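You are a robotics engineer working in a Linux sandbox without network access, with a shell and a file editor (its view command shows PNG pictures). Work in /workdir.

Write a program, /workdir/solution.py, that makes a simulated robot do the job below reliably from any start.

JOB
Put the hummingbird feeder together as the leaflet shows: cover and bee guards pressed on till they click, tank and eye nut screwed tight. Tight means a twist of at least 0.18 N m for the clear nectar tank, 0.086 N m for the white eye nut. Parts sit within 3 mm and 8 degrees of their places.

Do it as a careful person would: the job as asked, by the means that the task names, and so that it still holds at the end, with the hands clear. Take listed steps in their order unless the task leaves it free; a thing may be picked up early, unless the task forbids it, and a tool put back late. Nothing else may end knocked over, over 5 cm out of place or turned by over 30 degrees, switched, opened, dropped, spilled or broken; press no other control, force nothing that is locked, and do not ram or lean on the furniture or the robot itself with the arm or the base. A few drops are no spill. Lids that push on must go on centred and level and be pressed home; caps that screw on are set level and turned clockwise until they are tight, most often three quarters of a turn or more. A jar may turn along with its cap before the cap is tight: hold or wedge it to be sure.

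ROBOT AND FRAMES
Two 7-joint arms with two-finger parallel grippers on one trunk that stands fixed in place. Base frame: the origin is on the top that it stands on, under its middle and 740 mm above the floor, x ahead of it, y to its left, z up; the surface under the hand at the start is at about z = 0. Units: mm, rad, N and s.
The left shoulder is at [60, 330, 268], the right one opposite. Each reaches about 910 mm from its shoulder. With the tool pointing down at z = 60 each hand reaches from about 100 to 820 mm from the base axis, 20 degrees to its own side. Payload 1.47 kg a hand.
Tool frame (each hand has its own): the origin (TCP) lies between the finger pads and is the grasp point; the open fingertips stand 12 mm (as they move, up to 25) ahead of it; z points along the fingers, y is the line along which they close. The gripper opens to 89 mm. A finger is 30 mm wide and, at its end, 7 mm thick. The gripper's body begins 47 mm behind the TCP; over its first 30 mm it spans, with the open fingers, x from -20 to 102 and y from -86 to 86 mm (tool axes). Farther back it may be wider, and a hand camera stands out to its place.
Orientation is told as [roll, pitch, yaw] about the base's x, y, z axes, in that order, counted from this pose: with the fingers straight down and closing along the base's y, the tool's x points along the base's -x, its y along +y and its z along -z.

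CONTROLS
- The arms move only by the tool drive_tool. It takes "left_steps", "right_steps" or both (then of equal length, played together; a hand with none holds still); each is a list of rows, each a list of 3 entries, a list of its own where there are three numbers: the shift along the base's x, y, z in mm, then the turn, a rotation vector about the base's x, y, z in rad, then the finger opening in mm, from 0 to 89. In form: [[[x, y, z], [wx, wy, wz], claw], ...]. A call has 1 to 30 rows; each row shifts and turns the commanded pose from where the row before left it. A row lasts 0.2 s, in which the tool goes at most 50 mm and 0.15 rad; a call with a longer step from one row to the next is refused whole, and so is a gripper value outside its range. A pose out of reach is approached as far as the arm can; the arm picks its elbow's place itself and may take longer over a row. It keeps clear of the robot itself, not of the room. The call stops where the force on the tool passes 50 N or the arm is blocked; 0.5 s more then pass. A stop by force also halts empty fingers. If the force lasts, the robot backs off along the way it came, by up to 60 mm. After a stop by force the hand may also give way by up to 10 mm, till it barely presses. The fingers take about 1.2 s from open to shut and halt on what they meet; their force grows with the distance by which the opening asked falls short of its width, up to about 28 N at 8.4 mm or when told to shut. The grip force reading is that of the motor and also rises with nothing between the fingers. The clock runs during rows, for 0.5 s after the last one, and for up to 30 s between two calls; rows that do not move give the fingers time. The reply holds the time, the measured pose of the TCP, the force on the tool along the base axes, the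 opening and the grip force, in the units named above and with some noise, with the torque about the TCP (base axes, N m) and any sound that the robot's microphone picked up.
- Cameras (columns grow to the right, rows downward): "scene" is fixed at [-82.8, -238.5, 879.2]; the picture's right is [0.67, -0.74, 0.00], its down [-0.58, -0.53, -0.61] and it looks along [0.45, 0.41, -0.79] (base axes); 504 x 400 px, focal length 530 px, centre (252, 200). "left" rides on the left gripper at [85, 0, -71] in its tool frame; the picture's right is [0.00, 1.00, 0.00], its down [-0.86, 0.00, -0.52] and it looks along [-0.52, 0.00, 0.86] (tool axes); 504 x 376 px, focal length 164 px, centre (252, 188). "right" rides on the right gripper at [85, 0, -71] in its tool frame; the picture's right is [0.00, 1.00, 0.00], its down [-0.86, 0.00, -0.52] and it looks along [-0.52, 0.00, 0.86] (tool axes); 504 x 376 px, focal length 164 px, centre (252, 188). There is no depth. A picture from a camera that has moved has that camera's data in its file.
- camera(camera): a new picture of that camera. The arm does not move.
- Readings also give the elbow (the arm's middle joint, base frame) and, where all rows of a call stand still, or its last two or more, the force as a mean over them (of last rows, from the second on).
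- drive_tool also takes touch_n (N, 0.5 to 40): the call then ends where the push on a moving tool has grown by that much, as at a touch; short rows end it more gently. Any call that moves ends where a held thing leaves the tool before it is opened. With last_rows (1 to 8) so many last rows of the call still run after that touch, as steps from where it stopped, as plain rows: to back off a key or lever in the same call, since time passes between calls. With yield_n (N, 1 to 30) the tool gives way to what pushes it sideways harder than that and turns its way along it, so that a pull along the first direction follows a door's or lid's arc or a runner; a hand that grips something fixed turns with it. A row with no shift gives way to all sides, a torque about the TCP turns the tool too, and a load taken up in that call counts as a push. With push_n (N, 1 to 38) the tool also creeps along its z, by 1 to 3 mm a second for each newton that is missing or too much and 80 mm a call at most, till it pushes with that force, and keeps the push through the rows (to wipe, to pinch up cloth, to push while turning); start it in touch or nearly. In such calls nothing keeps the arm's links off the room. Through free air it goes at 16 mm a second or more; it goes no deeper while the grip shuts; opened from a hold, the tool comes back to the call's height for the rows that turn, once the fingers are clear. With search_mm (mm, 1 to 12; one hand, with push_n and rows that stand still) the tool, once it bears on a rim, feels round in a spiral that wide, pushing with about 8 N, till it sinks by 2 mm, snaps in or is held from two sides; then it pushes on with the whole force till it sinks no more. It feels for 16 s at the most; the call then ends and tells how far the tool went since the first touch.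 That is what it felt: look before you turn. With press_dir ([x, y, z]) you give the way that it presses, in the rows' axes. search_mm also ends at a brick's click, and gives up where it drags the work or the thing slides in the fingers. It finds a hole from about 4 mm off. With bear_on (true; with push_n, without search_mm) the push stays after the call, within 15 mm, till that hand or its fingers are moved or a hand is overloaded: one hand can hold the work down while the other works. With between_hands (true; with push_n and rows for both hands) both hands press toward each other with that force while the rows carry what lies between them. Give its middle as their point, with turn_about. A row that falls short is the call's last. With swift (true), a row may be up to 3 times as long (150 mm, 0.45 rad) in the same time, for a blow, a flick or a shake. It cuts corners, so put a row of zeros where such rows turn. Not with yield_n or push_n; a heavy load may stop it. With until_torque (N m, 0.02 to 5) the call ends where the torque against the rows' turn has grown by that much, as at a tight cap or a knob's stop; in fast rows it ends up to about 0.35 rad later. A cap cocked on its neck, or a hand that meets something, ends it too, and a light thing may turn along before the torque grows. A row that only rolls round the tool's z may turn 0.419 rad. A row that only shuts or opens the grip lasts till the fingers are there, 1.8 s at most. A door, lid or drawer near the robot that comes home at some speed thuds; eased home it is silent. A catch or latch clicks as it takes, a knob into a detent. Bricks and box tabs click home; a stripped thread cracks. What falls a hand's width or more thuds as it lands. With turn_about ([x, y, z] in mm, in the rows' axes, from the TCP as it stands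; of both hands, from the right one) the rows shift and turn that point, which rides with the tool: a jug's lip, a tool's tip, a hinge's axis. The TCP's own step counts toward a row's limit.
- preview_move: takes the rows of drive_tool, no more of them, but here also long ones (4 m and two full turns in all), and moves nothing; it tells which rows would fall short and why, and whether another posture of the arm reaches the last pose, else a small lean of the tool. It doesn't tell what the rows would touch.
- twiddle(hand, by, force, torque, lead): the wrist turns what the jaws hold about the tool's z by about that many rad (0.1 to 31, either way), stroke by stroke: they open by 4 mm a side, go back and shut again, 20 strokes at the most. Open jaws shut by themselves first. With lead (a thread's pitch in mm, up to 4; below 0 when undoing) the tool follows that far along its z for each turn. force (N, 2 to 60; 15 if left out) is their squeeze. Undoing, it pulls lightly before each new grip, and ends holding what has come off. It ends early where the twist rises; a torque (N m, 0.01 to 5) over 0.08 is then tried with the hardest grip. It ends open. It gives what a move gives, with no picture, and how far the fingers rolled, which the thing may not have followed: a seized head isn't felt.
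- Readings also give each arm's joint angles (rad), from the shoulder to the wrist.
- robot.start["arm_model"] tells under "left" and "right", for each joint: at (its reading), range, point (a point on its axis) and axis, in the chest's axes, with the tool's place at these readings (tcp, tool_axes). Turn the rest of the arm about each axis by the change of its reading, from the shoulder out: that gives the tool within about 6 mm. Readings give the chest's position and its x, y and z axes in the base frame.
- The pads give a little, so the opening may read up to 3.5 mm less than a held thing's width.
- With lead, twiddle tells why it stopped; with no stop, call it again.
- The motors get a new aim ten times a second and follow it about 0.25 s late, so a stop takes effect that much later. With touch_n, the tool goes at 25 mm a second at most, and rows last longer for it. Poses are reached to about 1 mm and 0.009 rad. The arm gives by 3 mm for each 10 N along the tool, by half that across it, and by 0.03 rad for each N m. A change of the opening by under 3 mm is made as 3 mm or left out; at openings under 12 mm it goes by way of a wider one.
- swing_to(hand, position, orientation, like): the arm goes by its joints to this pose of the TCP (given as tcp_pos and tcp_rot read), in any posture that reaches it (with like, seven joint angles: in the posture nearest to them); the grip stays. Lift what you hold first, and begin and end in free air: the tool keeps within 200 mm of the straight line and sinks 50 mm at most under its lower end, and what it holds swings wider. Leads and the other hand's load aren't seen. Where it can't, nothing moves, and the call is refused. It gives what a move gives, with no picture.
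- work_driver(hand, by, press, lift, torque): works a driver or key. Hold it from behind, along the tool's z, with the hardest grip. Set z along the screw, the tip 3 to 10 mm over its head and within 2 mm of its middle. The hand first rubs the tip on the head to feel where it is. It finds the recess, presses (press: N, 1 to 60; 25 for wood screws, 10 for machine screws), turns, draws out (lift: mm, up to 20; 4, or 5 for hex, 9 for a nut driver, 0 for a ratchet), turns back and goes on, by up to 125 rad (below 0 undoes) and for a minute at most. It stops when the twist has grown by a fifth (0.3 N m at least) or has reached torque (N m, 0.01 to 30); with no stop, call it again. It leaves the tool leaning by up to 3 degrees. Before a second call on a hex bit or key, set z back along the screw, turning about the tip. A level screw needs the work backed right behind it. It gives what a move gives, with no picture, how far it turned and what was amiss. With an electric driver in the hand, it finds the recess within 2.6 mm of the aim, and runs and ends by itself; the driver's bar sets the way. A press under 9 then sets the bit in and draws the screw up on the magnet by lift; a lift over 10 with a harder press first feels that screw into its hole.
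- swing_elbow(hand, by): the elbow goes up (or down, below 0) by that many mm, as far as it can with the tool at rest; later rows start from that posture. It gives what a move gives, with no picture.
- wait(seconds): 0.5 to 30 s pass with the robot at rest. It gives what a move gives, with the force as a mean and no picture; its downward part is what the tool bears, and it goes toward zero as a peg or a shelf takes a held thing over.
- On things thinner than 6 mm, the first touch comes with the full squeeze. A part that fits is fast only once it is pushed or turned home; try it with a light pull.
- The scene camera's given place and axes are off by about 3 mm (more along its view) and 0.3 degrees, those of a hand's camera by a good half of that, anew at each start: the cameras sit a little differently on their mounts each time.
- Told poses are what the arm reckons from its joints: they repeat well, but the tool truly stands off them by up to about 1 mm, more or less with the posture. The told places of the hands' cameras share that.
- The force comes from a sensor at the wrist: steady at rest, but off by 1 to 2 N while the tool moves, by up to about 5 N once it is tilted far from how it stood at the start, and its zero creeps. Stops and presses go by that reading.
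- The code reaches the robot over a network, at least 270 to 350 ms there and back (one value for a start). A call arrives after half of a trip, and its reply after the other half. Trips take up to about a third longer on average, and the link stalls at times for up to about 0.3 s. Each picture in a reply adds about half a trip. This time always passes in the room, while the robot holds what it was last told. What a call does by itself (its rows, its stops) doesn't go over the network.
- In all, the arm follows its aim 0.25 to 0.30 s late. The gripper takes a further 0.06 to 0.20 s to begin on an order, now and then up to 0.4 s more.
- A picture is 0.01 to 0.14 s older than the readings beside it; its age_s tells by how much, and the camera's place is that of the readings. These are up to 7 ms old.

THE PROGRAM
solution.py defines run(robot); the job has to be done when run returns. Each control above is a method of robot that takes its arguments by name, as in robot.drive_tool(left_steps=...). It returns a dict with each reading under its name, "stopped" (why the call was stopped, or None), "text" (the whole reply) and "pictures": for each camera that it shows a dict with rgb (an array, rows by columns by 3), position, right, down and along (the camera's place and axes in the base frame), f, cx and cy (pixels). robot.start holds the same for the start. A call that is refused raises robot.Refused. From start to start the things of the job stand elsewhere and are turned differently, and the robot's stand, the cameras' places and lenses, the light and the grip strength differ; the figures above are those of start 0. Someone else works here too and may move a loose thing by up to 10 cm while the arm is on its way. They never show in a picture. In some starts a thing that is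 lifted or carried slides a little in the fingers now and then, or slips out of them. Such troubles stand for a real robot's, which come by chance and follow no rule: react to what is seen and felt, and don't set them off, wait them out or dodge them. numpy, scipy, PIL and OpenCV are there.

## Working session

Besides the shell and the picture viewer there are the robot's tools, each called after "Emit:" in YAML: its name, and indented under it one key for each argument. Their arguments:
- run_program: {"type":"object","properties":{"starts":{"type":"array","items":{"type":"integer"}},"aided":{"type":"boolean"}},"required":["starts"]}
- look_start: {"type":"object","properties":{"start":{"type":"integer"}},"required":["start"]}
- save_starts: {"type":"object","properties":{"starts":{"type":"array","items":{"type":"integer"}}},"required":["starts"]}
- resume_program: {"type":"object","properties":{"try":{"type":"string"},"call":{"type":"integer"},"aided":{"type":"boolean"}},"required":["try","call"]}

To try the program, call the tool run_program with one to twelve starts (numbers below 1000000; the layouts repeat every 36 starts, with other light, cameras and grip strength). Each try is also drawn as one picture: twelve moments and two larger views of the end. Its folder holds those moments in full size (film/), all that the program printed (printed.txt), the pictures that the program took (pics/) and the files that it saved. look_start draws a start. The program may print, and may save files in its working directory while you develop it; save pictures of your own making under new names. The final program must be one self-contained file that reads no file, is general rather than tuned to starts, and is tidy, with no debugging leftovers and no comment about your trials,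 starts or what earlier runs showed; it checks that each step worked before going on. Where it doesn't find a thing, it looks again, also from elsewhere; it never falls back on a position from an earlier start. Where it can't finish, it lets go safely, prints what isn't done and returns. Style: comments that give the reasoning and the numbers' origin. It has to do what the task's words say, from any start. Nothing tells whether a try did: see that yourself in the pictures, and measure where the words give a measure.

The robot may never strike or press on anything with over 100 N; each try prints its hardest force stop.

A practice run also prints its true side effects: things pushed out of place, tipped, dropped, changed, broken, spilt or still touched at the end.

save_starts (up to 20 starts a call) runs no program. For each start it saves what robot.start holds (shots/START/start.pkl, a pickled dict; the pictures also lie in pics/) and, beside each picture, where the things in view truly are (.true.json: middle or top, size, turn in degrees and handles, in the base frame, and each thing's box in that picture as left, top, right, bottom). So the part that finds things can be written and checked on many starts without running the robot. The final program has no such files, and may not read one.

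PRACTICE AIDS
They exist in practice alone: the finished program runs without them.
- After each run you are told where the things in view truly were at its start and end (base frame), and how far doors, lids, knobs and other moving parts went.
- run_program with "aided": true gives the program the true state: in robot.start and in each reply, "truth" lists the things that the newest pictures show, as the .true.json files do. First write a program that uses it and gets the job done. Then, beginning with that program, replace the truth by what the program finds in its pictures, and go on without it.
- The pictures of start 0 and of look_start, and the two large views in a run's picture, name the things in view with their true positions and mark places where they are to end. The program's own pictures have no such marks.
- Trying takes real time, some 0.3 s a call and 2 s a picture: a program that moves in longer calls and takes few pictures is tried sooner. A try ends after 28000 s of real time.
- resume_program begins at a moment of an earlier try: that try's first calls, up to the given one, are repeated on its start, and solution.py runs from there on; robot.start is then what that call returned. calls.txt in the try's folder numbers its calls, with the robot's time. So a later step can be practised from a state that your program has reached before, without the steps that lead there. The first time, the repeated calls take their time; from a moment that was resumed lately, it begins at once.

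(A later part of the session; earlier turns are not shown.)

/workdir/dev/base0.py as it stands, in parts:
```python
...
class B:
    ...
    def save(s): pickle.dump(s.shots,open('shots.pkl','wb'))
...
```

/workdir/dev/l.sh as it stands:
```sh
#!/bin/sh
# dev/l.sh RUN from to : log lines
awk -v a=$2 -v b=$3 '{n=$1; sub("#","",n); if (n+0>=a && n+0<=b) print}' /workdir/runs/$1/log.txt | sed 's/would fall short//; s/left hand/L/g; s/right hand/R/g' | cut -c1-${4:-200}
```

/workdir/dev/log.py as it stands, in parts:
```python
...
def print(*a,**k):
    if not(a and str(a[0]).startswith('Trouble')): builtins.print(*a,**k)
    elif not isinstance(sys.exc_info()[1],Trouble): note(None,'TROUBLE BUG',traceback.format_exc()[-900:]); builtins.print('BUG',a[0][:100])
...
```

```bash
cd /workdir && cat src/30_robot.py src/50_rig.py; cat dev/log.py dev/r1.py
```

```text
# ======================================================================================
# The shapes of the hand and the arm
# ======================================================================================

HANDS = ("left", "right")


def other(hand):
    return HANDS[1 - HANDS.index(hand)]


def tip_z(opening):
    """How far the fingertips stand ahead of the TCP: each swings on a 55 mm parallel link."""
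    return 12 + math.sqrt(55 ** 2 - (35.5 - (89 - opening) / 2) ** 2) - 42


# Boxes (x0, x1, y0, y1, z0, z1) measured with the other hand's camera. In the tool frame: the
# palm, the body, the wrist, the cable box, the camera and its stalk.
HAND_BOXES = np.array([(-27, 31, -51, 51, -80, -47), (-37, 37, -51, 51, -150, -80),
                       (-42, 42, -42, 42, -290, -150), (-60, -30, -18, 18, -122, -78),
                       (72, 108, -15, 15, -98, -62), (30, 80, -8, 8, -128, -82)], float)
# From a pad's face and tip: the tip, the pad and the two parts of the linkage.
FINGER_BOXES = np.array([(-15, 15, 0, 7, -10, 0), (-15, 15, 0, 13, -44, -10),
                         (-15, 15, 0, 28, -56, -40), (-9, 9, 0, 51, -100, -52)], float)


def finger_boxes(opening, shut_to=None):
    """The boxes of both fingers; with shut_to, all that they sweep while they shut that far."""
    inner = opening if shut_to is None else shut_to
    tips = [tip_z(o) for o in np.linspace(inner, opening, 4)]
    one = FINGER_BOXES + (0, 0, inner / 2, opening / 2, min(tips), max(tips))
    return np.r_[one, one[:, [0, 1, 3, 2, 4, 5]] * (1, 1, -1, -1, 1, 1)]


def hand_boxes(opening, shut_to=None):
    return np.r_[finger_boxes(opening, shut_to), HAND_BOXES]


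def box_corners(boxes):
    return np.concatenate([boxes[:, c] for c in itertools.product((0, 1), (2, 3), (4, 5))])


def box_distances(boxes, points):
    """The distance of each point (columns) from each box (rows); below 0 inside it."""
    p, b = points.T.astype(np.float32), boxes.astype(np.float32)[..., None]
    x, y, z = (np.maximum(b[:, 2 * k] - p[k], p[k] - b[:, 2 * k + 1]) for k in range(3))
    inside = np.minimum(np.maximum(np.maximum(x, y), z), 0)
    return np.sqrt(np.maximum(x, 0) ** 2 + np.maximum(y, 0) ** 2 + np.maximum(z, 0) ** 2) + inside


def segment_distances(a, b, points):
    t = np.clip((points - a) @ (b - a) / max(float((b - a) @ (b - a)), 1e-9), 0, 1)
    return np.linalg.norm(points - a - t[:, None] * (b - a), axis=1)


def about_y(a):
    c, s, o = np.cos(a), np.sin(a), np.zeros_like(a)
    return np.stack([c, o, s, o, o + 1, o, -s, o, c], -1).reshape(np.shape(a) + (3, 3))


def about_z(a):
    c, s, o = np.cos(a), np.sin(a), np.zeros_like(a)
    return np.stack([c, -s, o, s, c, o, o, o, o + 1], -1).reshape(np.shape(a) + (3, 3))


def mirrored(*balls):
    return np.array([(x, side * y, z, r) for x, y, z, r in balls for side in (1, -1)[:1 + (y > 0)]], float)


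def placed(T, balls):
    return np.c_[apply(T, balls[:, :3]), balls[:, 3]]


# The links as balls (x, y, z, radius) in their own frames: foot, shoulder, upper arm, forearm,
# wrist, hand and open fingers. They are fitted to where preview_move says that the robot would meet itself,
# which they foretell within 8 mm.
LINKS = [mirrored((0, 0, 0, 72), (13, 0, 68, 65), (7, 0, 140, 59), (-70, 0, 35, 40)),
         mirrored((0, 0, -74, 64), (21, 0, 0, 47), (-7, 83, 3, 53)),
         mirrored((-30, 52, 86, 68), (-11, 0, 161, 72), (20, 0, 230, 58), (52, 30, 293, 60)),
         mirrored((-60, 0, 50, 58), (-77, 0, 110, 50), (-77, 0, 170, 45), (-78, 15, 215, 38),
                  (-83, 38, 258, 38), (-78, 25, 300, 36), (-78, 40, 341, 39)),
         mirrored((15, 19, 5, 52), (-40, 40, 0, 40)),
         mirrored((0, 0, -116, 51), (92, 0, -83, 21), (-27, 0, -90, 36), (0, 0, -172, 45),
                  (0, 0, -228, 38)),
         mirrored((0, 44, -3, 23), (0, 72, -64, 16))]
LINK_OF = np.repeat(np.arange(len(LINKS)), [len(balls) for balls in LINKS])
# Which of them can meet: the foot, the shoulder and the upper arm, any link past their next.
CAN_MEET = (LINK_OF <= 2) & (LINK_OF[:, None] >= LINK_OF + 2) & (LINK_OF[:, None] <= 5)
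# The robot keeps its fingers out of a drum round each arm's foot; they may reach in under it.
FOOT = Kind("arm's foot", None, [lathe([(0, 0), (66, 0), (66, 33), (83, 33), (83, 105), (0, 105)], 48)],
            0, (0, 0, 0), [])
# The stand of the overhead camera between the arms.
MAST = np.r_[[(3, 0, 27, 44), (-18, 0, 45, 41), (-7, 0, 87, 30)],
             np.linspace((-13, 0, 125, 21), (-84, 0, 450, 24), 12),
             np.linspace((-88, 0, 480, 31), (-110, 0, 750, 35), 7)]
CAMERA = np.array([85.0, 0, -71])       # in the tool's frame


def with_cables(balls):
    """An arm's balls, widened to take in all that shows of it in a picture."""
    return balls + np.outer(LINK_OF > 0, (0, 0, 0, 16))


def ball_gaps(a, b):
    return np.linalg.norm(a[:, None, :3] - b[:, :3], axis=2) - a[:, None, 3] - b[:, 3]


class Arm:
    """The kinematics of one arm. With all joints at 0 it points straight up; joints 1, 3, 5
    and 7 then turn about z and the others about y. The links are those of arm_model."""

    UPPER = np.array([52.5, 0, 293.0])      # shoulder to elbow
    FORE = np.array([-77.5, 0, 342.5])      # elbow to wrist
    HAND = np.array([-76.0, 0, 246.8])      # wrist to TCP

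    def __init__(self, start, hand):
        model = start["arm_model"][hand]
        self.shoulder = np.array(start["chest position"]) + model["point"][0]
        self.limits = np.array(model["range"])
        mirror = np.sign(model["axis"][0][2])       # the left arm's joints count the other way
        self.signs = np.array([mirror, 1, mirror, 1, mirror, 1, mirror])
        self.side = np.sign(self.shoulder[1])

    def frames(self, q):
        """The poses of the LINKS at the joint readings q."""
        q = np.asarray(q, float) * self.signs
        R1 = about_z(q[0])
        R3 = R1 @ about_y(q[1]) @ about_z(q[2])
        R4 = R3 @ about_y(q[3])
        R6 = R4 @ about_z(q[4]) @ about_y(q[5])
        elbow = self.shoulder + R3 @ self.UPPER
        wrist = elbow + R4 @ self.FORE
        tool = pose(wrist + R6 @ self.HAND, R6 @ about_z(q[6] + PI))
        return [pose(self.shoulder * (1, 1, 0)), pose(self.shoulder, R1), pose(self.shoulder, R3),
                pose(elbow, R4), pose(wrist, R6), tool, tool]

    def balls(self, q):
        return np.concatenate([placed(T, balls) for T, balls in zip(self.frames(q), LINKS)])

    def postures(self, T):
        """All postures that reach T, the last joint taken in steps of 3 degrees.

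        That joint fixes the wrist's place, its distance fixes the elbow's bend, and the forearm
        must be square to the sixth axis. Gives joint readings, elbows and wrists."""
        q7 = np.tile(np.arange(-PI, PI, 3 * DEG), 2)
        branch = np.repeat([1.0, -1.0], len(q7) // 2)
        R6 = T[:3, :3] @ about_z(-q7 - PI)
        wrist = T[:3, 3] - R6 @ self.HAND
        d = wrist - self.shoulder
        span = np.linalg.norm(d, axis=1)
        d /= span[:, None]
        a, b = norm(self.UPPER), norm(self.FORE)
        bend = (span ** 2 - a * a - b * b) / (2 * a * b)
        q4 = (math.atan2(*self.UPPER[::2]) - math.atan2(*self.FORE[::2])
              + np.arccos(np.clip(bend, -1, 1)))
        in_plane = self.UPPER + about_y(q4) @ self.FORE
        lean = np.arctan2(in_plane[:, 0], in_plane[:, 2])
        y6 = R6[:, :, 1]
        along = (d * y6).sum(1)
        e1 = y6 - along[:, None] * d
        size = np.maximum(np.linalg.norm(e1, axis=1), 1e-9)
        e1 /= size[:, None]
        k = -along / size / np.tan(q4 - lean)
        ok = (np.abs(bend) < 1) & (np.abs(k) < 1)
        u = k[:, None] * e1 + (branch * np.sqrt(np.maximum(1 - k * k, 0)))[:, None] * np.cross(d, e1)
        y3, z3 = np.cross(d, u), np.cos(lean)[:, None] * d - np.sin(lean)[:, None] * u
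        y3, z3, R6, q4, q7, wrist = (x[ok] for x in (y3, z3, R6, q4, q7, wrist))
        R3 = np.stack([np.cross(y3, z3), y3, z3], 2)
        rest = np.swapaxes(R3 @ about_y(q4), 1, 2) @ R6
        q = np.stack([np.arctan2(z3[:, 1], z3[:, 0]), np.arccos(np.clip(z3[:, 2], -1, 1)),
                      np.arctan2(R3[:, 2, 1], -R3[:, 2, 0]), q4,
                      np.arctan2(-rest[:, 0, 1], rest[:, 1, 1]),
                      np.arctan2(-rest[:, 2, 0], rest[:, 2, 2]), q7], 1)
        twin = q * (1, -1, 1, 1, 1, 1, 1) + (PI, 0, PI, 0, 0, 0, 0)      # the shoulder's other way
        q = np.r_[q, twin]
        q[:, [0, 2]] = wrap(q[:, [0, 2]])
        q *= self.signs
        ok = ((q > self.limits[:, 0] + 0.01) & (q < self.limits[:, 1] - 0.01))[:, :6].all(1)
        elbow = self.shoulder + R3 @ self.UPPER
        return q[ok], np.r_[elbow, elbow][ok], np.r_[wrist, wrist][ok]

    def swivel(self, elbow, wrist):
        """How far the elbow is swung out of the upright plane through shoulder and wrist."""
        d, v = wrist - self.shoulder, elbow - self.shoulder
        side = np.cross(d, EZ)
        up = np.cross(side, d) / np.linalg.norm(d, axis=-1, keepdims=True)
        return np.abs(np.arctan2((v * side).sum(-1), (v * up).sum(-1)))

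    def is_up(self, q, within):
        """Whether it is in one of the postures that posture() gives, but for so much swivel."""
        elbow, wrist = (T[:3, 3] for T in self.frames(q)[3:5])
        return self.swivel(elbow, wrist) < within and max(abs(q[2]), abs(q[4])) < 1.9

    def posture(self, T):
        """The elbow-up posture that reaches T with room left in all joints, or None.

        The arm moves its joints as little as it can, so it stays in this family of postures,
        in which its links are well above the hand."""
        q, elbow, wrist = self.postures(T)
        swivel = self.swivel(elbow, wrist)
        ok = ((swivel < 15 * DEG) & (np.abs(q[:, 2]) < PI / 2) & (q[:, 3] > 0.75) & (q[:, 3] < 3.06)
              & (np.abs(q[:, 4]) < 1.5))
        if not ok.any():
            return None
        q = q[ok][np.hypot(swivel[ok], 0.25 * q[ok, 4]).argmin()]
        return q if abs(q[6]) < 2.9 else None

    def polar(self, T, q=None):
        """T as seen from the shoulder: azimuth, radius, height, roll (0: the camera outward) and
        lean (2). The roll is wound as the last joint is in posture q."""
        p = T[:3, 3] - self.shoulder
        R = rot(-EZ * heading(p)) @ T[:3, :3]
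        lean = align(-EZ, R[:, 2])
        wound = 0.0 if q is None else -self.signs[6] * q[6]
        roll = wound + wrap(heading(rot(-lean) @ R[:, 0]) - wound)
        return np.array([heading(p), norm(p[:2]), T[2, 3], roll, lean[0], lean[1]])

    def pose_at(self, azimuth, radius, z, roll=0.0, lean_x=0.0, lean_y=0.0):
        return pose(self.shoulder * (1, 1, 0) + radius * level(azimuth) + z * EZ,
                    rot(EZ * azimuth) @ rot((lean_x, lean_y, 0)) @ down(roll + PI))


# ======================================================================================
# The robot's controls
# ======================================================================================

ROW_MM, ROW_RAD, ROWS = 48.0, 0.145, 30      # just under drive_tool's limits


class Rig:
    """Sends calls to the robot and keeps the newest readings."""

    def __init__(self, robot):
        self.robot, self.reply = robot, dict(robot.start)
        self.arms = {hand: Arm(robot.start, hand) for hand in HANDS}
        self.mounts = {hand: np.zeros(6) for hand in HANDS}
        self.asked = {hand: float(robot.start[hand + "_opening"]) for hand in HANDS}
        self.sounds = []

    def call(self, control, **arguments):
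        self.reply.update(getattr(self.robot, control)(**arguments))
        self.sounds += re.findall(r"heard: (.*)", self.reply["text"])
        return self.reply

    def read(self, hand, name):
        return np.array(self.reply[hand + "_" + name], float)

    def tool(self, hand):
        return pose(self.read(hand, "tcp_pos"),
                    Rotation.from_euler("xyz", self.read(hand, "tcp_rot")).as_matrix() @ DOWN)

    def joints(self, hand):
        return self.read(hand, "joint angles")

    def opening(self, hand):
        return float(self.read(hand, "opening"))

    def shapes(self, hand=None):
        """The robot as balls, without the hand that looks."""
        return np.concatenate([MAST] + [with_cables(arm.balls(self.joints(h)))[(LINK_OF < 5) | (h != hand)]
                                        for h, arm in self.arms.items()])

    def picture(self, hand, shot=None):
        shot = shot or self.call("camera", camera=hand)["pictures"][hand]
        return Picture(shot, self.shapes(hand), self.tool(hand), self.opening(hand), self.mounts[hand])

    def rows(self, hand, poses, mm=ROW_MM, rad=ROW_RAD, start=None):
        """The rows that lead through the poses, from start or else from the measured pose."""
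        out, at = [], self.tool(hand) if start is None else start
        for T in poses:
            shift, turn = T[:3, 3] - at[:3, 3], rotvec(T[:3, :3] @ at[:3, :3].T)
            n = max(1, math.ceil(norm(shift) / mm), math.ceil(norm(turn) / rad))
            out += [[(shift / n).tolist(), (turn / n).tolist(), self.asked[hand]]] * n
            at = T
        return out

    def slide(self, hand, by, count):
        return [[(np.asarray(by, float) / count).tolist(), [0, 0, 0], self.asked[hand]] for _ in range(count)]

    def still(self, hand, count):
        return self.slide(hand, (0, 0, 0), count)

    def in_reach(self, hand, rows):
        try:
            return "fall short" not in self.call("preview_move", **{hand + "_steps": rows})["text"]
        except self.robot.Refused:
            return False

    def play(self, hand, rows, **options):
        """Runs rows; gives the reason if they were stopped."""
        for first in range(0, len(rows), ROWS):
            stopped = self.call("drive_tool", **{hand + "_steps": rows[first:first + ROWS]},
                                **options)["stopped"]
            if stopped:
                return stopped
        return None

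    def drive(self, hand, poses, mm=ROW_MM, rad=ROW_RAD, **options):
        return self.play(hand, self.rows(hand, poses, mm, rad), **options)

    def stand(self, hand, count, **options):
        return self.play(hand, self.still(hand, count), **options)

    def fingers(self, hand, opening):
        self.asked[hand] = float(np.clip(opening, 0, 89))
        self.stand(hand, 1)

    def settle_at(self, hand, T, within=0.45):
        """A move ends up to 1 mm off, by chance; it is repeated till it ends nearer."""
        for _ in range(4):
            at = self.tool(hand)
            off = (at - T)[:3, 3]
            if norm(off[:2]) < within and abs(off[2]) < 1.2 and norm(rotvec(inv(T) @ at)) < 0.015:
                return
            self.drive(hand, [T])

    def twist(self, hand):
        """The torque about the vertical on the resting tool: the mean of the last reading and a
        new one, each good to 0.01 N m."""
        last = self.read(hand, "ft_torque")[2]
        return float(last + self.call("wait", seconds=0.5)[hand + "_ft_torque"][2]) / 2


import time, pickle, traceback
np.set_printoptions(precision=2,suppress=True,linewidth=170)
def swivel(arm,q):
    e,w=(T[:3,3] for T in arm.frames(q)[3:5]); d=unit(w-arm.shoulder); up=unit(EZ-d*d[2]); v=e-arm.shoulder; v=v-d*(v@d)
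    return math.atan2(v@np.cross(d,up),v@up)
LOG=open('log.txt','w'); NOTES=open('notes.txt','w'); NC=[0]; T0=time.time(); REC=open('record.pkl','wb')
def pack(r):
    r=dict(r); r['pictures']={k:dict(v,rgb=cv2.imencode('.png',np.asarray(v['rgb']))[1]) for k,v in (r.get('pictures') or {}).items()}; return r
_call=Rig.call
def call(self,control,**k):
    t=time.time()
    if NC[0]==0: pickle.dump(pack(self.robot.start),REC)
    try: raw=getattr(self.robot,control)(**k)
    except self.robot.Refused as e:
        NC[0]+=1; pickle.dump((control,str(e)),REC); print(NC[0],control,'REFUSED',e,file=LOG); raise
    pickle.dump((control,pack(raw)),REC); REC.flush()
    class Once:
        def __getattr__(s,n): return lambda **k: raw
    robot,self.robot=self.robot,Once()
    try: r=_call(self,control,**k)
    finally: self.robot=robot
    NC[0]+=1
    hs=[h for h in HANDS if h+'_steps' in k or k.get('hand')==h or k.get('camera')==h] or [h for h in HANDS if self.asked[h]<89][:1]
    for h in hs:
        extra=[l.replace('the force on the tool changed by as much as was asked','touch').split('; the commanded')[0][:200] for l in r['text'].split('\n') if not any(w in l for w in('tcp_','contact_force','ft_torque','opening:','finger_force','joint angles','_elbow','chest','clock','mean force','joints allow'))]
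        opts={a:b for a,b in k.items() if not a.endswith('_steps') and a not in('hand','camera','press_dir')}
        if control in('camera','preview_move'): print(NC[0],control[:3],h[0],[e for e in extra if e not in('taken','every row is in reach')] or '',file=LOG)
        else: print(NC[0],control[:3],h[0],len(k.get(h+'_steps',[])),opts or '','p',r[h+'_tcp_pos'],'r',np.array(r[h+'_tcp_rot']),'F',r[h+'_contact_force'],'Tz',r[h+'_ft_torque'][2],'op',r[h+'_opening'],'sw',round(swivel(self.arms[h],r[h+'_joint angles'])/DEG),'q7',r[h+'_joint angles'][6],extra or '',file=LOG)
    LOG.flush(); return r
Rig.call=call
def show(X): return f"{X[:3,3].round(1)} yaw {heading(X[:3,0])/DEG:.1f} tilt {angle_between(X[:3,2],EZ)/DEG:.1f}"
def fmt(w):
    if isinstance(w,np.ndarray) and w.shape==(4,4): return show(w)
    if isinstance(w,Plan): return f"{w.hand} {type(w.goal).__name__} cost {w.cost:.2f} w {w.width} lean {lean_of(w.pick)/DEG:.0f}>{lean_of(w.rest@w.G)/DEG:.0f} to {w.rest[:3,3].round()}"
    if isinstance(w,(float,np.floating)): return f"{w:.2f}"
    return str(w)
def note(self,*words):
    for f in (NOTES,LOG): print(f'#{NC[0]} {time.time()-T0:.0f}s',*map(fmt,words),file=f); f.flush()
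Watcher.note=note
def spy(cls,name,after):
    f=getattr(cls,name)
    def g(self,*a,**k):
        r=f(self,*a,**k); after(self,r,*a); return r
    setattr(cls,name,g)
spy(Watcher,'survey',lambda s,r,*a:note(s,'survey',[k.name for k in s.scene.missing()],' '.join(f"{t.kind.name.split()[-1][:3]}{t.kind.lie_of(t.X)[0]}:{t.rating:.2f}" for t in s.scene.things if t.kind is not BOWL)))
spy(Watcher,'inspect',lambda s,r,h,t,*a:note(s,'inspect',t.kind.name,t in s.scene.things,t.X,getattr(t,'marks',''),len(s.scene.things)))
_T=Trouble.__init__
def _ti(self,*a): _T(self,*a); note(None,'TROUBLE',*a)
Trouble.__init__=_ti

PICS=[]
spy(Rig,'picture',lambda s,r,*a:(PICS.append(r),setattr(r,'call',NC[0]),len(PICS)>24 and PICS.pop(0)))
class Pk(pickle.Pickler):
    def persistent_id(s,o): return o.name if isinstance(o,Kind) else None
class Up(pickle.Unpickler):
    def persistent_load(s,n): return next(k for k in KINDS+[BOWL] if k.name==n)
def save_state(b):
    def T(t): return None if t is None else dict(t.__dict__)
    d={k:v for k,v in b.__dict__.items() if k not in('rig','scene','feeder','load')}
    Pk(open(f'state_{NC[0]}.pkl','wb')).dump((d,{k:(v.__dict__ if k=='table' else v) for k,v in b.scene.__dict__.items() if k not in('things','log')},[T(t) for t in b.scene.things],
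        None if b.feeder is None else b.scene.things.index(b.feeder),b.rig.mounts,b.rig.asked,b.rig.reply|{'pictures':{}}))
def load_state(b,path):
    d,sc,things,fi,mounts,asked,reply=Up(open(path,'rb')).load()
    b.__dict__.update(d); b.scene.__dict__.update(sc); b.scene.things=[]; b.scene.table=Table(**sc['table'])
    for t in things: x=Thing(t['kind'],t['X']); x.__dict__.update(t); b.scene.things.append(x)
    b.feeder=None if fi is None else b.scene.things[fi]; b.rig.mounts,b.rig.asked=mounts,asked; b.rig.reply.update(reply)
_adv=Builder.advance
def adv(self,step):
    try: save_state(self)
    except Exception: traceback.print_exc(file=LOG)
    note(self,'=====',step.kind.name,'try',self.tries); return _adv(self,step)
Builder.advance=adv
import builtins
def print(*a,**k):
    if not(a and str(a[0]).startswith('Trouble')): builtins.print(*a,**k)
    elif not isinstance(sys.exc_info()[1],Trouble): note(None,'TROUBLE BUG',traceback.format_exc()[-900:]); builtins.print('BUG',a[0][:100])
import sys; B_=[]
def run(robot):
    if RESUME:
        start=pickle.load(open(RESUME.rsplit('/',1)[0]+'/record.pkl','rb'))
        robot.start.update({k:v for k,v in start.items() if k not in robot.start})
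    b=Builder(robot); B_.append(b)
    try:
        if RESUME: load_state(b,RESUME); b.tries-=1
        b.build()
        note(b,'END',b.undone()); print('END',b.undone())
    except Exception: traceback.print_exc(file=LOG); LOG.flush(); print(traceback.format_exc()[-600:])
```

```bash
cd /workdir && grep -n "" runs/035_start24/notes.txt | tail -60 | cut -c1-220; dev/l.sh 035_start24 478 530 200 2>/dev/null | head -90
```

```text
103:#386 508s plan bee guard [ 193.4 -135.6    0.1] yaw 0.2 tilt 0.4 left Seat cost 1.15 w 16.0 lean 0>0 to [315. 126.  39.]
104:#401 518s mount left [-0.07 -0.47 -0.07 -1.86 -0.12 -2.34] 0.90 5 [343.9  90.5  16. ] yaw -51.1 tilt 0.1
105:#401 519s plan bee guard [ 193.4 -135.6    0.1] yaw 0.2 tilt 0.4 left Seat cost 0.85 w 16.0 lean 0>0 to [315. 126.  39.]
106:#418 534s held bee guard [-4.41  0.17  5.14] [-0.19  1.38  0.08] moved 0.55 found 0.68 0.72
107:#418 535s feeder covered basin [343.6  90.6  16. ] yaw -51.1 tilt 0.0 0.90 turn 0.00 0.90 [343.6  90.6  16. ] yaw -51.1 tilt 0.0
108:#421 542s touch bee guard [ 0.   -0.64  1.36]
109:#422 545s press 15 [ 1.4 -0.6 -0.3] [-2.8  1.6 14. ] []
110:#423 549s press 22 [ 1.3 -0.7 -1.8] [-1.6  4.1 22.3] ['snap']
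111:#430 559s feeder covered basin [343.1  90.2  16. ] yaw -50.7 tilt 0.0 0.90 turn 0.00 0.90 [343.1  90.2  16. ] yaw -50.7 tilt 0.0
112:#430 559s seated bee guard [0.52 0.12 1.72] 7.02 0.81 0.76
113:#430 559s ===== bee guard try 1
114:#430 560s plan bee guard [ 486.8 -205.9    0. ] yaw -3.0 tilt 0.1 left Seat cost 0.94 w 16.0 lean 0>0 to [372.  55.  39.]
115:#435 564s inspect bee guard True [ 488.6 -206.6    0. ] yaw -1.1 tilt 0.4 (0.87, 0.99, 2) 19
116:#435 564s plan bee guard [ 488.6 -206.6    0. ] yaw -1.1 tilt 0.4 left Seat cost 0.97 w 16.0 lean 0>0 to [372.  55.  39.]
117:#451 578s held bee guard [-1.04  0.08  2.33] [ 0.46 -4.81 -0.08] moved 0.98 found 0.67 0.78
118:#451 578s feeder covered basin [343.3  90.3  16. ] yaw -50.8 tilt 0.0 0.89 turn 0.00 0.89 [343.3  90.3  16. ] yaw -50.8 tilt 0.0
119:#457 585s touch bee guard [ 0.62 -0.2   5.95]
120:#458 625s after search [ 2.42 -3.5   1.35]
121:#459 628s press 15 [ 0.6 -0.5 -0.1] [-1.1  2.6 14.9] []
122:#460 632s press 22 [ 0.8 -0.6 -0.5] [-1.7  3.5 20.5] []
123:#472 649s press 15 [ 1.6 -1.3 -0.5] [-2.5  2.5 14.9] []
124:#473 653s press 22 [ 1.4 -1.3 -1.7] [-1.3  2.6 19.2] ['snap']
125:#480 662s feeder covered basin [343.   85.8  16. ] yaw -49.1 tilt 0.0 0.82 turn 0.00 0.82 [343.   85.8  16. ] yaw -49.1 tilt 0.0
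126:#480 663s seated bee guard [-0.49  0.43  0.84] 7.91 0.97 0.70
127:#480 663s ===== bee guard try 1
128:#480 663s plan bee guard [ 515.1 -313.8    0.1] yaw 3.1 tilt 0.4 right Seat cost 1.05 w 16.0 lean 0>0 to [308.  56.  39.]
129:#487 673s inspect bee guard True [ 515.  -313.6    0. ] yaw 0.9 tilt 0.4 (0.89, 1.0, 2) 19
130:#487 673s plan bee guard [ 515.  -313.6    0. ] yaw 0.9 tilt 0.4 right Seat cost 0.85 w 16.0 lean 0>0 to [308.  56.  39.]
131:#498 688s held bee guard [0.79 0.08 4.21] [ 0.01 -0.51 -0.02] moved 4.60 found 0.07 0.10
132:#498 688s feeder covered basin [342.7  85.7  16. ] yaw -49.2 tilt 0.0 0.93 turn 0.00 0.93 [342.7  85.7  16. ] yaw -49.2 tilt 0.0
133:#504 700s touch bee guard [0.26 0.55 2.85]
134:#505 709s press 15 [ 1.1  1.7 -0.3] [-1.1 -3.8 13.8] []
135:#506 719s press 22 [ 1.1  1.7 -0.3] [-0.8 -2.1 20.2] []
136:#514 749s press 15 [ 1.1  2.4 -4.7] [-0.8 -2.3 13.8] []
137:#515 753s press 22 [ 1.1  2.5 -4.8] [-0.4 -3.1 21. ] []
138:#516 757s press 28 [ 1.2  2.5 -4.8] [-1.8 -2.6 28.2] []
139:#517 761s press 33 [ 1.1  2.5 -4.8] [ 0.9 -1.2 31.6] []
140:#518 764s press 38 [ 1.1  2.4 -4.9] [-0.2 -0.4 36.6] []
141:#519 768s press 42 [ 1.1  2.3 -4.9] [ 1.4  1.3 39. ] []
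142:#520 772s press 45 [ 1.   2.1 -4.9] [ 1.   3.2 44. ] []
143:#521 777s press 48 [ 0.9  1.9 -4.9] [ 3.1  4.7 45.4] []
144:#528 793s press 15 [ 1.5  2.1 -4.7] [-1.4 -3.3 16.4] []
145:#529 797s press 22 [ 1.5  2.1 -4.8] [-0.4 -3.  20.9] []
146:#530 801s press 28 [ 1.5  2.2 -4.8] [-0.1 -3.3 27.8] []
147:#531 806s press 33 [ 1.5  2.1 -4.8] [ 0.7 -1.  31.6] []
148:#532 810s press 38 [ 1.4  2.1 -4.9] [ 0.9 -2.2 38.9] []
149:#533 814s press 42 [ 1.3  2.  -4.9] [ 2.8  2.5 38. ] []
150:#534 817s press 45 [ 1.2  1.8 -4.9] [ 3.   3.4 41.3] []
151:#535 822s press 48 [ 1.1  1.6 -4.9] [ 2.7  2.9 47.1] []
152:#544 839s press 15 [ 1.2  2.1 -4.1] [-0.5 -4.4 14.6] []
153:#545 843s press 22 [ 1.2  2.2 -4.1] [-0.5 -3.  20.6] []
154:#546 847s press 28 [ 1.2  2.3 -4.2] [ 0.  -3.5 27.8] []
155:#547 850s press 33 [ 1.2  2.2 -4.2] [ 0.5 -1.2 31.6] []
156:#548 853s press 38 [ 1.1  2.2 -4.3] [ 1.5 -1.1 36.5] []
157:#549 857s press 42 [ 1.1  2.1 -4.3] [ 0.5 -0.1 41.7] []
158:#550 861s press 45 [ 1.   1.9 -4.3] [ 2.4  5.4 40.4] []
159:#551 865s press 48 [ 1.   1.7 -4.3] [ 2.5  2.5 47.6] []
160:#553 874s TROUBLE the bee guard did not click
161:#553 874s ===== bee guard try 2
162:#553 877s plan bee guard [307.8  55.8  41.7] yaw -124.3 tilt 0.3 right Seat cost 0.86 w 16.0 lean 0>0 to [308.  56.  39.]
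478 cam l 
479 dri l 2  p [342.6, 90.0, 109.7] r [-0.   -0.01  2.52] F [0.4, 0.3, 0.3] Tz -0.01 op 88.8 sw 4 q7 0.009 
480 cam l 
#480 662s feeder covered basin [343.   85.8  16. ] yaw -49.1 tilt 0.0 0.82 turn 0.00 0.82 [343.   85.8  16. ] yaw -49.1 tilt 0.0
#480 663s seated bee guard [-0.49  0.43  0.84] 7.91 0.97 0.70
#480 663s ===== bee guard try 1
#480 663s plan bee guard [ 515.1 -313.8    0.1] yaw 3.1 tilt 0.4 right Seat cost 1.05 w 16.0 lean 0>0 to [308.  56.  39.]
481 pre l 
482 dri l 27  p [262.2, 676.2, 350.0] r [-0.    0.01 -2.1 ] F [0.2, 0.5, 0.3] Tz -0.01 op 88.8 sw -10 q7 0.115 
483 pre r 
484 dri r 21  p [429.8, -316.9, 70.5] r [ 0.01 -0.01 -3.09] F [0.7, -0.6, -0.2] Tz -0.01 op 88.3 sw 0 q7 -0.009 
485 cam r 
486 dri r 2  p [514.1, -314.0, 70.5] r [ 0.01  0.01 -3.09] F [0.8, -0.4, -0.3] Tz -0.01 op 88.3 sw 1 q7 0.023 
487 cam r 
#487 673s inspect bee guard True [ 515.  -313.6    0. ] yaw 0.9 tilt 0.4 (0.89, 1.0, 2) 19
#487 673s plan bee guard [ 515.  -313.6    0. ] yaw 0.9 tilt 0.4 right Seat cost 0.85 w 16.0 lean 0>0 to [308.  56.  39.]
488 dri r 1  p [514.1, -314.0, 70.5] r [ 0.01  0.01 -3.09] F [0.9, -0.4, -0.3] Tz -0.01 op 27.6 sw 1 q7 0.023 
489 dri r 1  p [514.7, -313.4, 46.8] r [ 0.01 -0.   -3.13] F [0.6, -0.6, -0.5] Tz -0.01 op 27.6 sw 2 q7 0.073 
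490 pre r 
491 dri r 5 {'touch_n': 5} p [515.4, -313.4, 28.9] r [ 0.01  0.   -3.12] F [1.0, -0.4, -0.4] Tz 0.0 op 27.6 sw 2 q7 0.08 
492 dri r 1  p [515.4, -313.4, 28.6] r [ 0.01  0.   -3.12] F [0.5, -0.5, -0.1] Tz -0.01 op 15.1 sw 2 q7 0.079 
493 dri r 3  p [514.8, -313.4, 51.2] r [ 0.01  0.   -3.12] F [0.8, -0.4, -0.5] Tz -0.02 op 15.1 sw 2 q7 0.068 
494 pre r 
495 dri r 15  p [296.9, 15.3, 111.5] r [ 0.    0.   -2.17] F [0.8, -0.7, -0.3] Tz -0.01 op 12.0 sw 0 q7 0.009 
496 cam r 
497 dri r 2  p [342.0, 85.7, 111.7] r [ 0.    0.   -2.16] F [0.8, -0.5, -0.4] Tz -0.01 op 12.0 sw 9 q7 0.145 
498 cam r 
#498 688s held bee guard [0.79 0.08 4.21] [ 0.01 -0.51 -0.02] moved 4.60 found 0.07 0.10
#498 688s feeder covered basin [342.7  85.7  16. ] yaw -49.2 tilt 0.0 0.93 turn 0.00 0.93 [342.7  85.7  16. ] yaw -49.2 tilt 0.0
499 dri r 2  p [307.5, 55.8, 83.5] r [ 0.    0.   -2.17] F [0.7, -0.8, -0.6] Tz -0.01 op 12.0 sw 7 q7 0.162 
500 dri r 1  p [307.6, 55.9, 82.8] r [-0.   -0.   -2.17] F [1.0, -0.4, -0.4] Tz -0.02 op 12.0 sw 7 q7 0.161 
501 dri r 1  p [309.2, 56.8, 82.6] r [ 0.    0.01 -2.17] F [0.7, -0.5, -0.4] Tz 0.0 op 12.0 sw 7 q7 0.166 
502 dri r 1  p [307.9, 55.3, 82.6] r [-0.   -0.   -2.16] F [0.8, -0.2, -0.5] Tz -0.02 op 12.0 sw 7 q7 0.15 
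503 dri r 1  p [307.7, 55.7, 82.6] r [-0.   -0.   -2.17] F [0.7, -0.3, -0.5] Tz -0.01 op 12.0 sw 7 q7 0.159 
504 dri r 17 {'touch_n': 7} p [308.4, 56.5, 70.6] r [ 0.    0.   -2.17] F [1.4, -0.3, 0.4] Tz -0.01 op 12.0 sw 8 q7 0.188 ['stopped in row 12 (R): touch']
#504 700s touch bee guard [0.26 0.55 2.85]
505 dri r 5 {'push_n': 15} p [309.5, 58.2, 70.3] r [ 0.    0.01 -2.17] F [-1.1, -3.8, 13.8] Tz -0.01 op 12.0 sw 8 q7 0.194 
#505 709s press 15 [ 1.1  1.7 -0.3] [-1.1 -3.8 13.8] []
506 dri r 5 {'push_n': 22} p [309.5, 58.2, 70.3] r [ 0.    0.02 -2.17] F [-0.8, -2.1, 20.2] Tz -0.02 op 12.0 sw 8 q7 0.194 
#506 719s press 22 [ 1.1  1.7 -0.3] [-0.8 -2.1 20.2] []
507 dri r 6 {'push_n': 3} p [307.9, 56.1, 70.3] r [ 0.    0.   -2.17] F [-0.4, -2.0, 4.7] Tz -0.01 op 12.0 sw 8 q7 0.187 
508 dri r 1  p [308.3, 56.2, 71.2] r [ 0.    0.   -2.17] F [1.8, -0.4, 2.0] Tz -0.01 op 28.3 sw 8 q7 0.185 
509 dri r 2  p [307.9, 55.9, 85.8] r [ 0.    0.   -2.17] F [0.8, -0.3, -0.4] Tz -0.02 op 28.1 sw 7 q7 0.159 
510 dri r 1  p [308.8, 55.9, 93.5] r [ 0.    0.   -2.17] F [0.8, -0.4, -0.4] Tz -0.01 op 28.1 sw 6 q7 0.147 
511 dri r 1  p [308.7, 55.9, 93.3] r [ 0.    0.   -2.17] F [0.7, -0.4, -0.3] Tz -0.01 op 0.0 sw 6 q7 0.147 
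512 dri r 1  p [307.6, 56.1, 94.1] r [-0.   -0.01 -2.17] F [0.7, -0.5, -0.4] Tz -0.01 op 0.0 sw 6 q7 0.141 
513 dri r 17 {'touch_n': 5} p [308.2, 55.8, 68.1] r [ 0.    0.   -2.17] F [0.9, -0.3, 0.0] Tz -0.01 op 0.0 sw 8 q7 0.188 
514 dri r 5 {'push_n': 15} p [309.3, 58.2, 63.4] r [-0.    0.01 -2.17] F [-0.8, -2.3, 13.8] Tz 0.02 op 0.0 sw 8 q7 0.194 
#514 749s press 15 [ 1.1  2.4 -4.7] [-0.8 -2.3 13.8] []
515 dri r 5 {'push_n': 22} p [309.3, 58.3, 63.3] r [-0.    0.01 -2.17] F [-0.4, -3.1, 21.0] Tz 0.03 op 0.0 sw 8 q7 0.194 
#515 753s press 22 [ 1.1  2.5 -4.8] [-0.4 -3.1 21. ] []
516 dri r 5 {'push_n': 28} p [309.4, 58.3, 63.3] r [-0.01  0.02 -2.17] F [-1.8, -2.6, 28.2] Tz 0.0 op 0.0 sw 8 q7 0.19 
#516 757s press 28 [ 1.2  2.5 -4.8] [-1.8 -2.6 28.2] []
517 dri r 5 {'push_n': 33} p [309.3, 58.3, 63.3] r [-0.01  0.03 -2.17] F [0.9, -1.2, 31.6] Tz 0.02 op 0.0 sw 8 q7 0.192 
#517 761s press 33 [ 1.1  2.5 -4.8] [ 0.9 -1.2 31.6] []
518 dri r 5 {'push_n': 38} p [309.3, 58.2, 63.2] r [-0.01  0.03 -2.17] F [-0.2, -0.4, 36.6] Tz -0.01 op 0.0 sw 8 q7 0.188 
#518 764s press 38 [ 1.1  2.4 -4.9] [-0.2 -0.4 36.6] []
519 dri r 4  p [309.3, 58.1, 63.2] r [-0.01  0.04 -2.17] F [1.4, 1.3, 39.0] Tz -0.01 op 0.0 sw 8 q7 0.188 
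#519 768s press 42 [ 1.1  2.3 -4.9] [ 1.4  1.3 39. ] []
520 dri r 4  p [309.2, 57.9, 63.2] r [-0.01  0.04 -2.17] F [1.0, 3.2, 44.0] Tz -0.04 op 0.0 sw 8 q7 0.187 
#520 772s press 45 [ 1.   2.1 -4.9] [ 1.   3.2 44. ] []
521 dri r 4  p [309.1, 57.7, 63.2] r [-0.01  0.05 -2.17] F [3.1, 4.7, 45.4] Tz -0.06 op 0.0 sw 8 q7 0.187 
#521 777s press 48 [ 0.9  1.9 -4.9] [ 3.1  4.7 45.4] []
522 dri r 6 {'push_n': 3} p [308.0, 56.3, 63.4] r [ 0.    0.   -2.17] F [0.4, -1.8, 3.1] Tz 0.0 op 0.0 sw 8 q7 0.197 
523 dri r 3  p [308.2, 56.6, 81.9] r [ 0.    0.   -2.17] F [0.6, -0.3, -0.4] Tz -0.02 op 0.0 sw 7 q7 0.166 
524 dri r 1  p [308.0, 55.9, 94.0] r [ 0.    0.   -2.17] F [0.7, -0.6, -0.4] Tz -0.01 op 0.0 sw 6 q7 0.145 
525 dri r 1  p [307.8, 56.0, 93.8] r [ 0.    0.   -2.17] F [0.9, -0.4, -0.4] Tz -0.01 op 0.0 sw 6 q7 0.147 
526 dri r 1  p [307.8, 56.0, 93.8] r [ 0.    0.   -2.17] F [0.8, -0.4, 0.0] Tz -0.01 op 0.0 sw 6 q7 0.147 
527 dri r 17 {'touch_n': 5} p [308.0, 55.9, 68.0] r [ 0.    0.   -2.17] F [0.7, -0.2, -0.1] Tz -0.01 op 0.0 sw 8 q7 0.188 
528 dri r 5 {'push_n': 15} p [309.5, 58.0, 63.3] r [-0.    0.01 -2.17] F [-1.4, -3.3, 16.4] Tz 0.02 op 0.0 sw 8 q7 0.194 
#528 793s press 15 [ 1.5  2.1 -4.7] [-1.4 -3.3 16.4] []
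529 dri r 5 {'push_n': 22} p [309.5, 58.0, 63.2] r [-0.    0.01 -2.17] F [-0.4, -3.0, 20.9] Tz 0.03 op 0.0 sw 8 q7 0.192 
#529 797s press 22 [ 1.5  2.1 -4.8] [-0.4 -3.  20.9] []
530 dri r 5 {'push_n': 28} p [309.5, 58.1, 63.2] r [-0.01  0.02 -2.17] F [-0.1, -3.3, 27.8] Tz 0.03 op 0.0 sw 8 q7 0.192 
#530 801s press 28 [ 1.5  2.2 -4.8] [-0.1 -3.3 27.8] []
```

```bash
cd /workdir && cat src/60_plan.py | sed -n 1,260p
```

```text
# ======================================================================================
# Planning: what is in the way, how to get past it and how to take hold of a part
# ======================================================================================

FAR = 40.0          # gaps wider than this are not worked out
ROOMY = np.array([14.0, 20.0])      # the gaps that the hand and the arm keep on their way
RAILING = 240.0     # the railing and its posts stand about 260 mm behind the leaflet's foot
# The leaflet stands like a tent; this is its front and back.
TENT = Kind("leaflet", "paper", LEAFLET.solids + [box(150, 215, -210, 210, 0, 262)], 1, (0, 0, 0), [])


class Room:
    """All that one arm, its hand and its load have to keep clear of. fixed: the rest of the robot."""

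    def __init__(self, arm, fixed, things, leaflet):
        self.arm, self.fixed, self.leaflet = arm, fixed, leaflet
        self.things = list(things) + [Thing(FOOT, pose(arm.shoulder * (1, side, 0))) for side in (1, -1)]
        if leaflet is not None:
            self.things.append(Thing(TENT, leaflet))
        self.middles = np.array([t.middle for t in self.things]).reshape(-1, 3)
        self.radii = np.array([t.kind.radius for t in self.things])

    def behind(self, points):
        """How far the points are from the railing."""
        return np.inf if self.leaflet is None else RAILING - apply(inv(self.leaflet), points)[..., 0]

    def gap(self, X, boxes):
        """The distance between boxes at pose X and the things or the railing."""
        to_local = inv(X)
        gap = min(FAR, np.min(self.behind(apply(X, box_corners(boxes)))))
        near = box_distances(boxes, apply(to_local, self.middles)) < self.radii + FAR
        for k in np.nonzero(near.any(0))[0]:
            thing = self.things[k]
            cloud = apply(to_local @ thing.X, thing.kind.cloud)
            # The leaflet is measured less well than the parts, and its points lie farther apart.
            gap = min(gap, box_distances(boxes[near[:, k]], cloud).min() - 10 * (thing.kind is TENT))
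        return float(gap)

    def hand_gap(self, T, opening, shut_to=None):
        """As gap, for the hand. Its body is known less exactly than its fingers, by 4 mm."""
        boxes = hand_boxes(opening, shut_to)
        boxes[-len(HAND_BOXES):] += (-4, 4) * 3
        return self.gap(T, boxes) if lowest(T, boxes) > 0.5 else -np.inf

    def arm_gap(self, T, opening, load=None):
        """The narrowest gap that the arm leaves to the robot and the room when its tool is at T.
        The elbow may stand a little otherwise than planned, so things are given 15 mm more."""
        q = self.arm.posture(T)
        if q is None:
            return -np.inf
        balls = self.arm.balls(q)
        links = balls[(LINK_OF >= 2) & (LINK_OF < 5)][2:]       # the first two sit on the shoulder
        gaps = [(links[:, 2] - links[:, 3]).min() - 15, (self.behind(links[:, :3]) - links[:, 3]).min(),
                ball_gaps(balls, balls)[CAN_MEET].min(),
                ball_gaps(balls[(LINK_OF >= 2) & (LINK_OF <= 5)], self.fixed).min()]
        for k in np.nonzero((ball_gaps(links, np.c_[self.middles, self.radii]) < FAR + 15).any(0))[0]:
            cloud = apply(self.things[k].X, self.things[k].kind.cloud)
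            gaps.append(ball_gaps(links, np.c_[cloud, np.zeros(len(cloud))]).min() - 15)
        # The robot keeps its fingers 8 mm farther off. Low on a foot's front, FOOT is more exact.
        body = np.r_[self.fixed, balls[LINK_OF <= 2]]
        body = body[(body[:, 2] > 100) | (body[:, 0] < 20)]
        shapes = [(T, finger_boxes(opening), 8)] + ([] if load is None else [(T @ inv(load.G), load.kind.box, 0)])
        for X, boxes, more in shapes:
            gaps.append((box_distances(boxes, apply(inv(X), body[:, :3])) - body[:, 3]).min() - more)
        return float(min(gaps))

    def gaps(self, T, opening, load=None):
        """The gaps of the hand, with what it holds, and of the arm."""
        gap = self.hand_gap(T, opening)
        if load is not None:
            X = T @ inv(load.G)
            gap = min(gap, self.gap(X, load.kind.box), apply(X, load.kind.hull)[:, 2].min() + 2)
        return np.clip((gap, self.arm_gap(T, opening, load)), -10, FAR)

    def allows(self, T, opening, load=None):
        return bool((self.gaps(T, opening, load) >= ROOMY).all())


def span(a, b):
    """About how far any point of the hand goes between two polar poses (see Arm.polar)."""
    d = b - a
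    return norm(d[:3] * ((a[1] + b[1]) / 2, 1, 1)) + 120 * abs(d[0] + d[3]) + 200 * norm(d[4:])


class Router:
    """Finds free ways from the tool pose start (in posture q) to goal, as lists of polar poses.
    A straight line between those is an arc about the shoulder, so it neither crosses the arm's
    foot nor winds up the last joint."""

    def __init__(self, room, start, q, goal, opening, load):
        self.room, self.arm, self.hand = room, room.arm, (opening, load)
        self.ends = [self.arm.polar(T, q if planned is None else planned)
                     for T, planned in ((T, self.arm.posture(T)) for T in (start, goal))]
        self.at_ends = [room.gaps(T, opening, load) for T in (start, goal)]
        self.wanted = ROOMY

    def reach(self, a, b):
        """The last free pose on the line from a to b. The way's ends may lie close to things;
        from there on the gaps have to widen by 1 mm in 20."""
        length, done, step = span(a, b), 0.0, 8.0
        while done < length:
            v = a + (b - a) * min(1.0, (done + step) / length)
            least = np.min([self.wanted] + [gaps - 2 + 0.05 * span(v, end)
                                            for gaps, end in zip(self.at_ends, self.ends)], 0)
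            gaps = self.room.gaps(self.arm.pose_at(*v), *self.hand)
            if (gaps < least).any():
                return a + (b - a) * done / length
            done, step = done + step, max(gaps.min(), 8.0)
        return b

    def free(self, *way):
        return all(self.reach(a, b) is b for a, b in zip(way, way[1:]))

    def climb(self, end, z):
        """The way from one end to height z: straight up, or first back along the fingers."""
        T = self.arm.pose_at(*end)
        for by in (0, 70, 150):
            via = self.arm.polar(backed(T, by))
            via[3] = end[3] + wrap(via[3] - end[3])
            way = [end, via, np.r_[via[:2], max(z, via[2]), via[3:]]]
            if self.free(*way):
                return way
        return None

    def plain_ways(self):
        """Straight if it is near, else up, over and down, the lowest first."""
        a, b = self.ends
        if norm((b - a)[:3] * (a[1], 1, 1)) < 130 and self.free(a, b):
            yield [a, b]
        for z in max(a[2], b[2]) + np.array([0, 30, 70, 120, 180, 260]):
            first = self.climb(a, z)
            last = first and self.climb(b, z)
            if last and self.free(first[-1], last[-1]):
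                yield first + last[::-1]

    def any_way(self, random):
        """Grows a tree of free lines from each end, toward random poses, till the two meet."""
        azimuths = sorted(end[0] for end in self.ends)
        low = np.array([azimuths[0] - 0.7, 150, 50, -2.5, -0.5, -0.5])
        high = np.array([azimuths[1] + 0.7, 650, 480, 2.5, 0.5, 0.5])
        trees = [[[end]] for end in self.ends]      # each branch is the whole way from its root

        def grow(tree, aim, loose):
            branch = min(tree, key=lambda way: span(way[-1], aim))
            aim = np.where(loose, aim, branch[-1]) if not loose.all() else aim
            tip = self.reach(branch[-1], aim)
            if tip is aim or span(branch[-1], tip) > 15:
                tree.append(branch + [tip])
                return tip
            return None

        for k in range(500):
            tip = grow(trees[k % 2], random.uniform(low, high), random.random(6) < 0.6)
            if tip is not None and grow(trees[1 - k % 2], tip, np.ones(6, bool)) is tip:
                way, short = trees[0][-1] + trees[1][-1][-2::-1], [0]
                while short[-1] < len(way) - 1:     # leave out the corners that aren't needed
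                    at = short[-1]
                    short.append(next((n for n in range(len(way) - 1, at + 1, -1)
                                       if self.free(way[at], way[n])), at + 1))
                return [way[n] for n in short]
        return None

    def ways(self):
        """The ways to try, each as a list of legs and each leg as a list of tool poses."""
        def found():
            yield from itertools.islice(self.plain_ways(), 3)
            for seed, more in enumerate((0, 12, 25)):
                self.wanted = ROOMY + (0, more)
                way = self.any_way(np.random.default_rng(seed))
                if way is None:
                    return
                yield way

        for way in found():
            legs = [np.linspace(a, b, 1 + math.ceil(span(a, b) / 45))[1:]
                    for a, b in zip(way, way[1:]) if span(a, b) > 0.01]
            yield [[self.arm.pose_at(*v) for v in leg] for leg in legs or [way[-1:]]]


def lowest(T, boxes):
    return float((box_corners(boxes) @ T[2, :3]).min() + T[2, 3])


def backed(T, by):
    """The tool's pose T drawn back along its fingers."""
    return shifted(T, -by * T[:3, 2])


def open_for(width):
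    """The opening that leaves 6 mm on each side of a part."""
    return min(89.0, width + 12)


class Grasps:
    """All ways to hold one kind of part: each grip, from each side in steps of 7.5 degrees, at
    several places on the pads. G is the tool's pose in the part's frame."""

    made = {}

    @classmethod
    def of(cls, kind):
        if kind not in cls.made:
            cls.made[kind] = cls(kind)
        return cls.made[kind]

    def __init__(self, kind):
        self.kind, self.checked = kind, {}
        rows = []
        ways = itertools.product(kind.grips, (1, -1), np.arange(48) * PI / 24)
        for (middle, axis, width, reach, cost), sign, angle in ways:
            y = sign * unit(axis)
            z = rot(y * angle) @ (-EZ if abs(y[2]) < 0.5 else EX)
            R = np.c_[np.cross(y, z), y, z]
            # The pad covers the grip by 4 mm at least; its middle, back from the tip, holds best.
            edge = 11 + reach
            for across, depth in itertools.product((0, -5, 5, -9, 9, -edge, edge),
                                                   (4 - reach, 5, 7, 10, 15)):
                G = pose(np.array(middle) - R @ (across, 0, tip_z(width) - depth), R)
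                rows.append((G, width, cost + (across / 12) ** 2 + 0.12 * max(0, 10 - depth)
                             + 0.004 * depth))
        self.G, self.width, self.cost = (np.array(x) for x in zip(*rows))
        self.tips = np.array([tip_z(w) for w in self.width])

    def fits(self, k):
        if k not in self.checked:
            self.checked[k] = clasps(self.kind, self.G[k], self.width[k])
        return self.checked[k]


def clasps(kind, G, width):
    """Whether nothing but the pads' faces touches the part when the hand holds it at G."""
    gaps = box_distances(hand_boxes(open_for(width), width + 3), apply(inv(G), kind.cloud)).min(1)
    return gaps.min() > 0.6


def lean_of(T):
    """The angle between the fingers and straight down."""
    return np.arccos(np.clip(-T[..., 2, 2], -1, 1))


LIFT = 22.0             # takes the tank out of its block
MAX_LEAN = 58 * DEG     # beyond it the wrist comes down to the table


class Seat:
    """A place in the feeder. entry: the height over it at which the part comes free.
    lean: how far the hand may lean there. screwed: the part is turned about the tool's axis."""

    def __init__(self, kind, X, entry, lean=25 * DEG, screwed=False, twins=True):
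        self.X, self.entry, self.lean, self.screwed = X, entry, lean, screwed
        self.poses = [X @ S for S in (kind.spins(24) if twins else [np.eye(4)])]

    def bound(self, grasps):
        """For each grasp, the least that it can cost here."""
        lean = lean_of(grasps.G)
        usable = lean < self.lean
        if self.screwed:
            usable = (lean < DEG) & (np.linalg.norm(grasps.G[:, :2, 3], axis=1) < 0.1)
```

```bash
cd /workdir && ls runs/035_start24/pics | tail -8; dev/l.sh 035_start24 551 575 160; python3 - <<'E'
from PIL import Image
import glob
fs=sorted(glob.glob('/workdir/runs/035_start24/pics/*.png'))[-6:]
print(fs)
im=Image.new('RGB',(504*3,376*2))
for i,f in enumerate(fs): im.paste(Image.open(f),(504*(i%3),376*(i//3)))
im.save('/workdir/v/a.png')
E
```

```text
546_right.json
546_right.png
548_right.json
548_right.png
608_right.json
608_right.png
610_right.json
610_right.png
551 dri r 4  p [308.9, 57.2, 63.3] r [-0.01  0.05 -2.17] F [2.5, 2.5, 47.6] Tz -0.04 op 0.0 sw 7 q7 0.188 
#551 865s press 48 [ 1.   1.7 -4.3] [ 2.5  2.5 47.6] []
552 dri r 6 {'push_n': 3} p [307.3, 56.3, 63.3] r [ 0.    0.   -2.17] F [0.2, -1.7, 2.9] Tz 0.0 op 0.0 sw 8 q7 0.199 
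553 dri r 3  p [307.4, 56.2, 82.8] r [ 0.    0.   -2.17] F [0.5, -0.5, -0.2] Tz -0.02 op 0.0 sw 7 q7 0.168 
#553 874s TROUBLE the bee guard did not click
#553 874s ===== bee guard try 2
#553 877s plan bee guard [307.8  55.8  41.7] yaw -124.3 tilt 0.3 right Seat cost 0.86 w 16.0 lean 0>0 to [308.  56.  39.]
554 pre r 
555 dri r 4  p [259.7, -15.2, 112.0] r [-0.    0.01 -2.17] F [0.6, -0.5, 0.0] Tz -0.01 op 88.8 sw -5 q7 -0.073 
556 cam r 
557 dri r 2  p [307.5, 56.1, 112.4] r [ 0.01  0.   -2.17] F [0.6, -0.6, -0.2] Tz -0.01 op 88.8 sw 5 q7 0.129 
558 cam r 
['/workdir/runs/035_start24/pics/535_right.png', '/workdir/runs/035_start24/pics/537_right.png', '/workdir/runs/035_start24/pics/546_right.png', '/workdir/runs/035_start24/pics/548_right.png', '/workdir/runs/035_start24/pics/608_right.png', '/workdir/runs/035_start24/pics/610_right.png']
```

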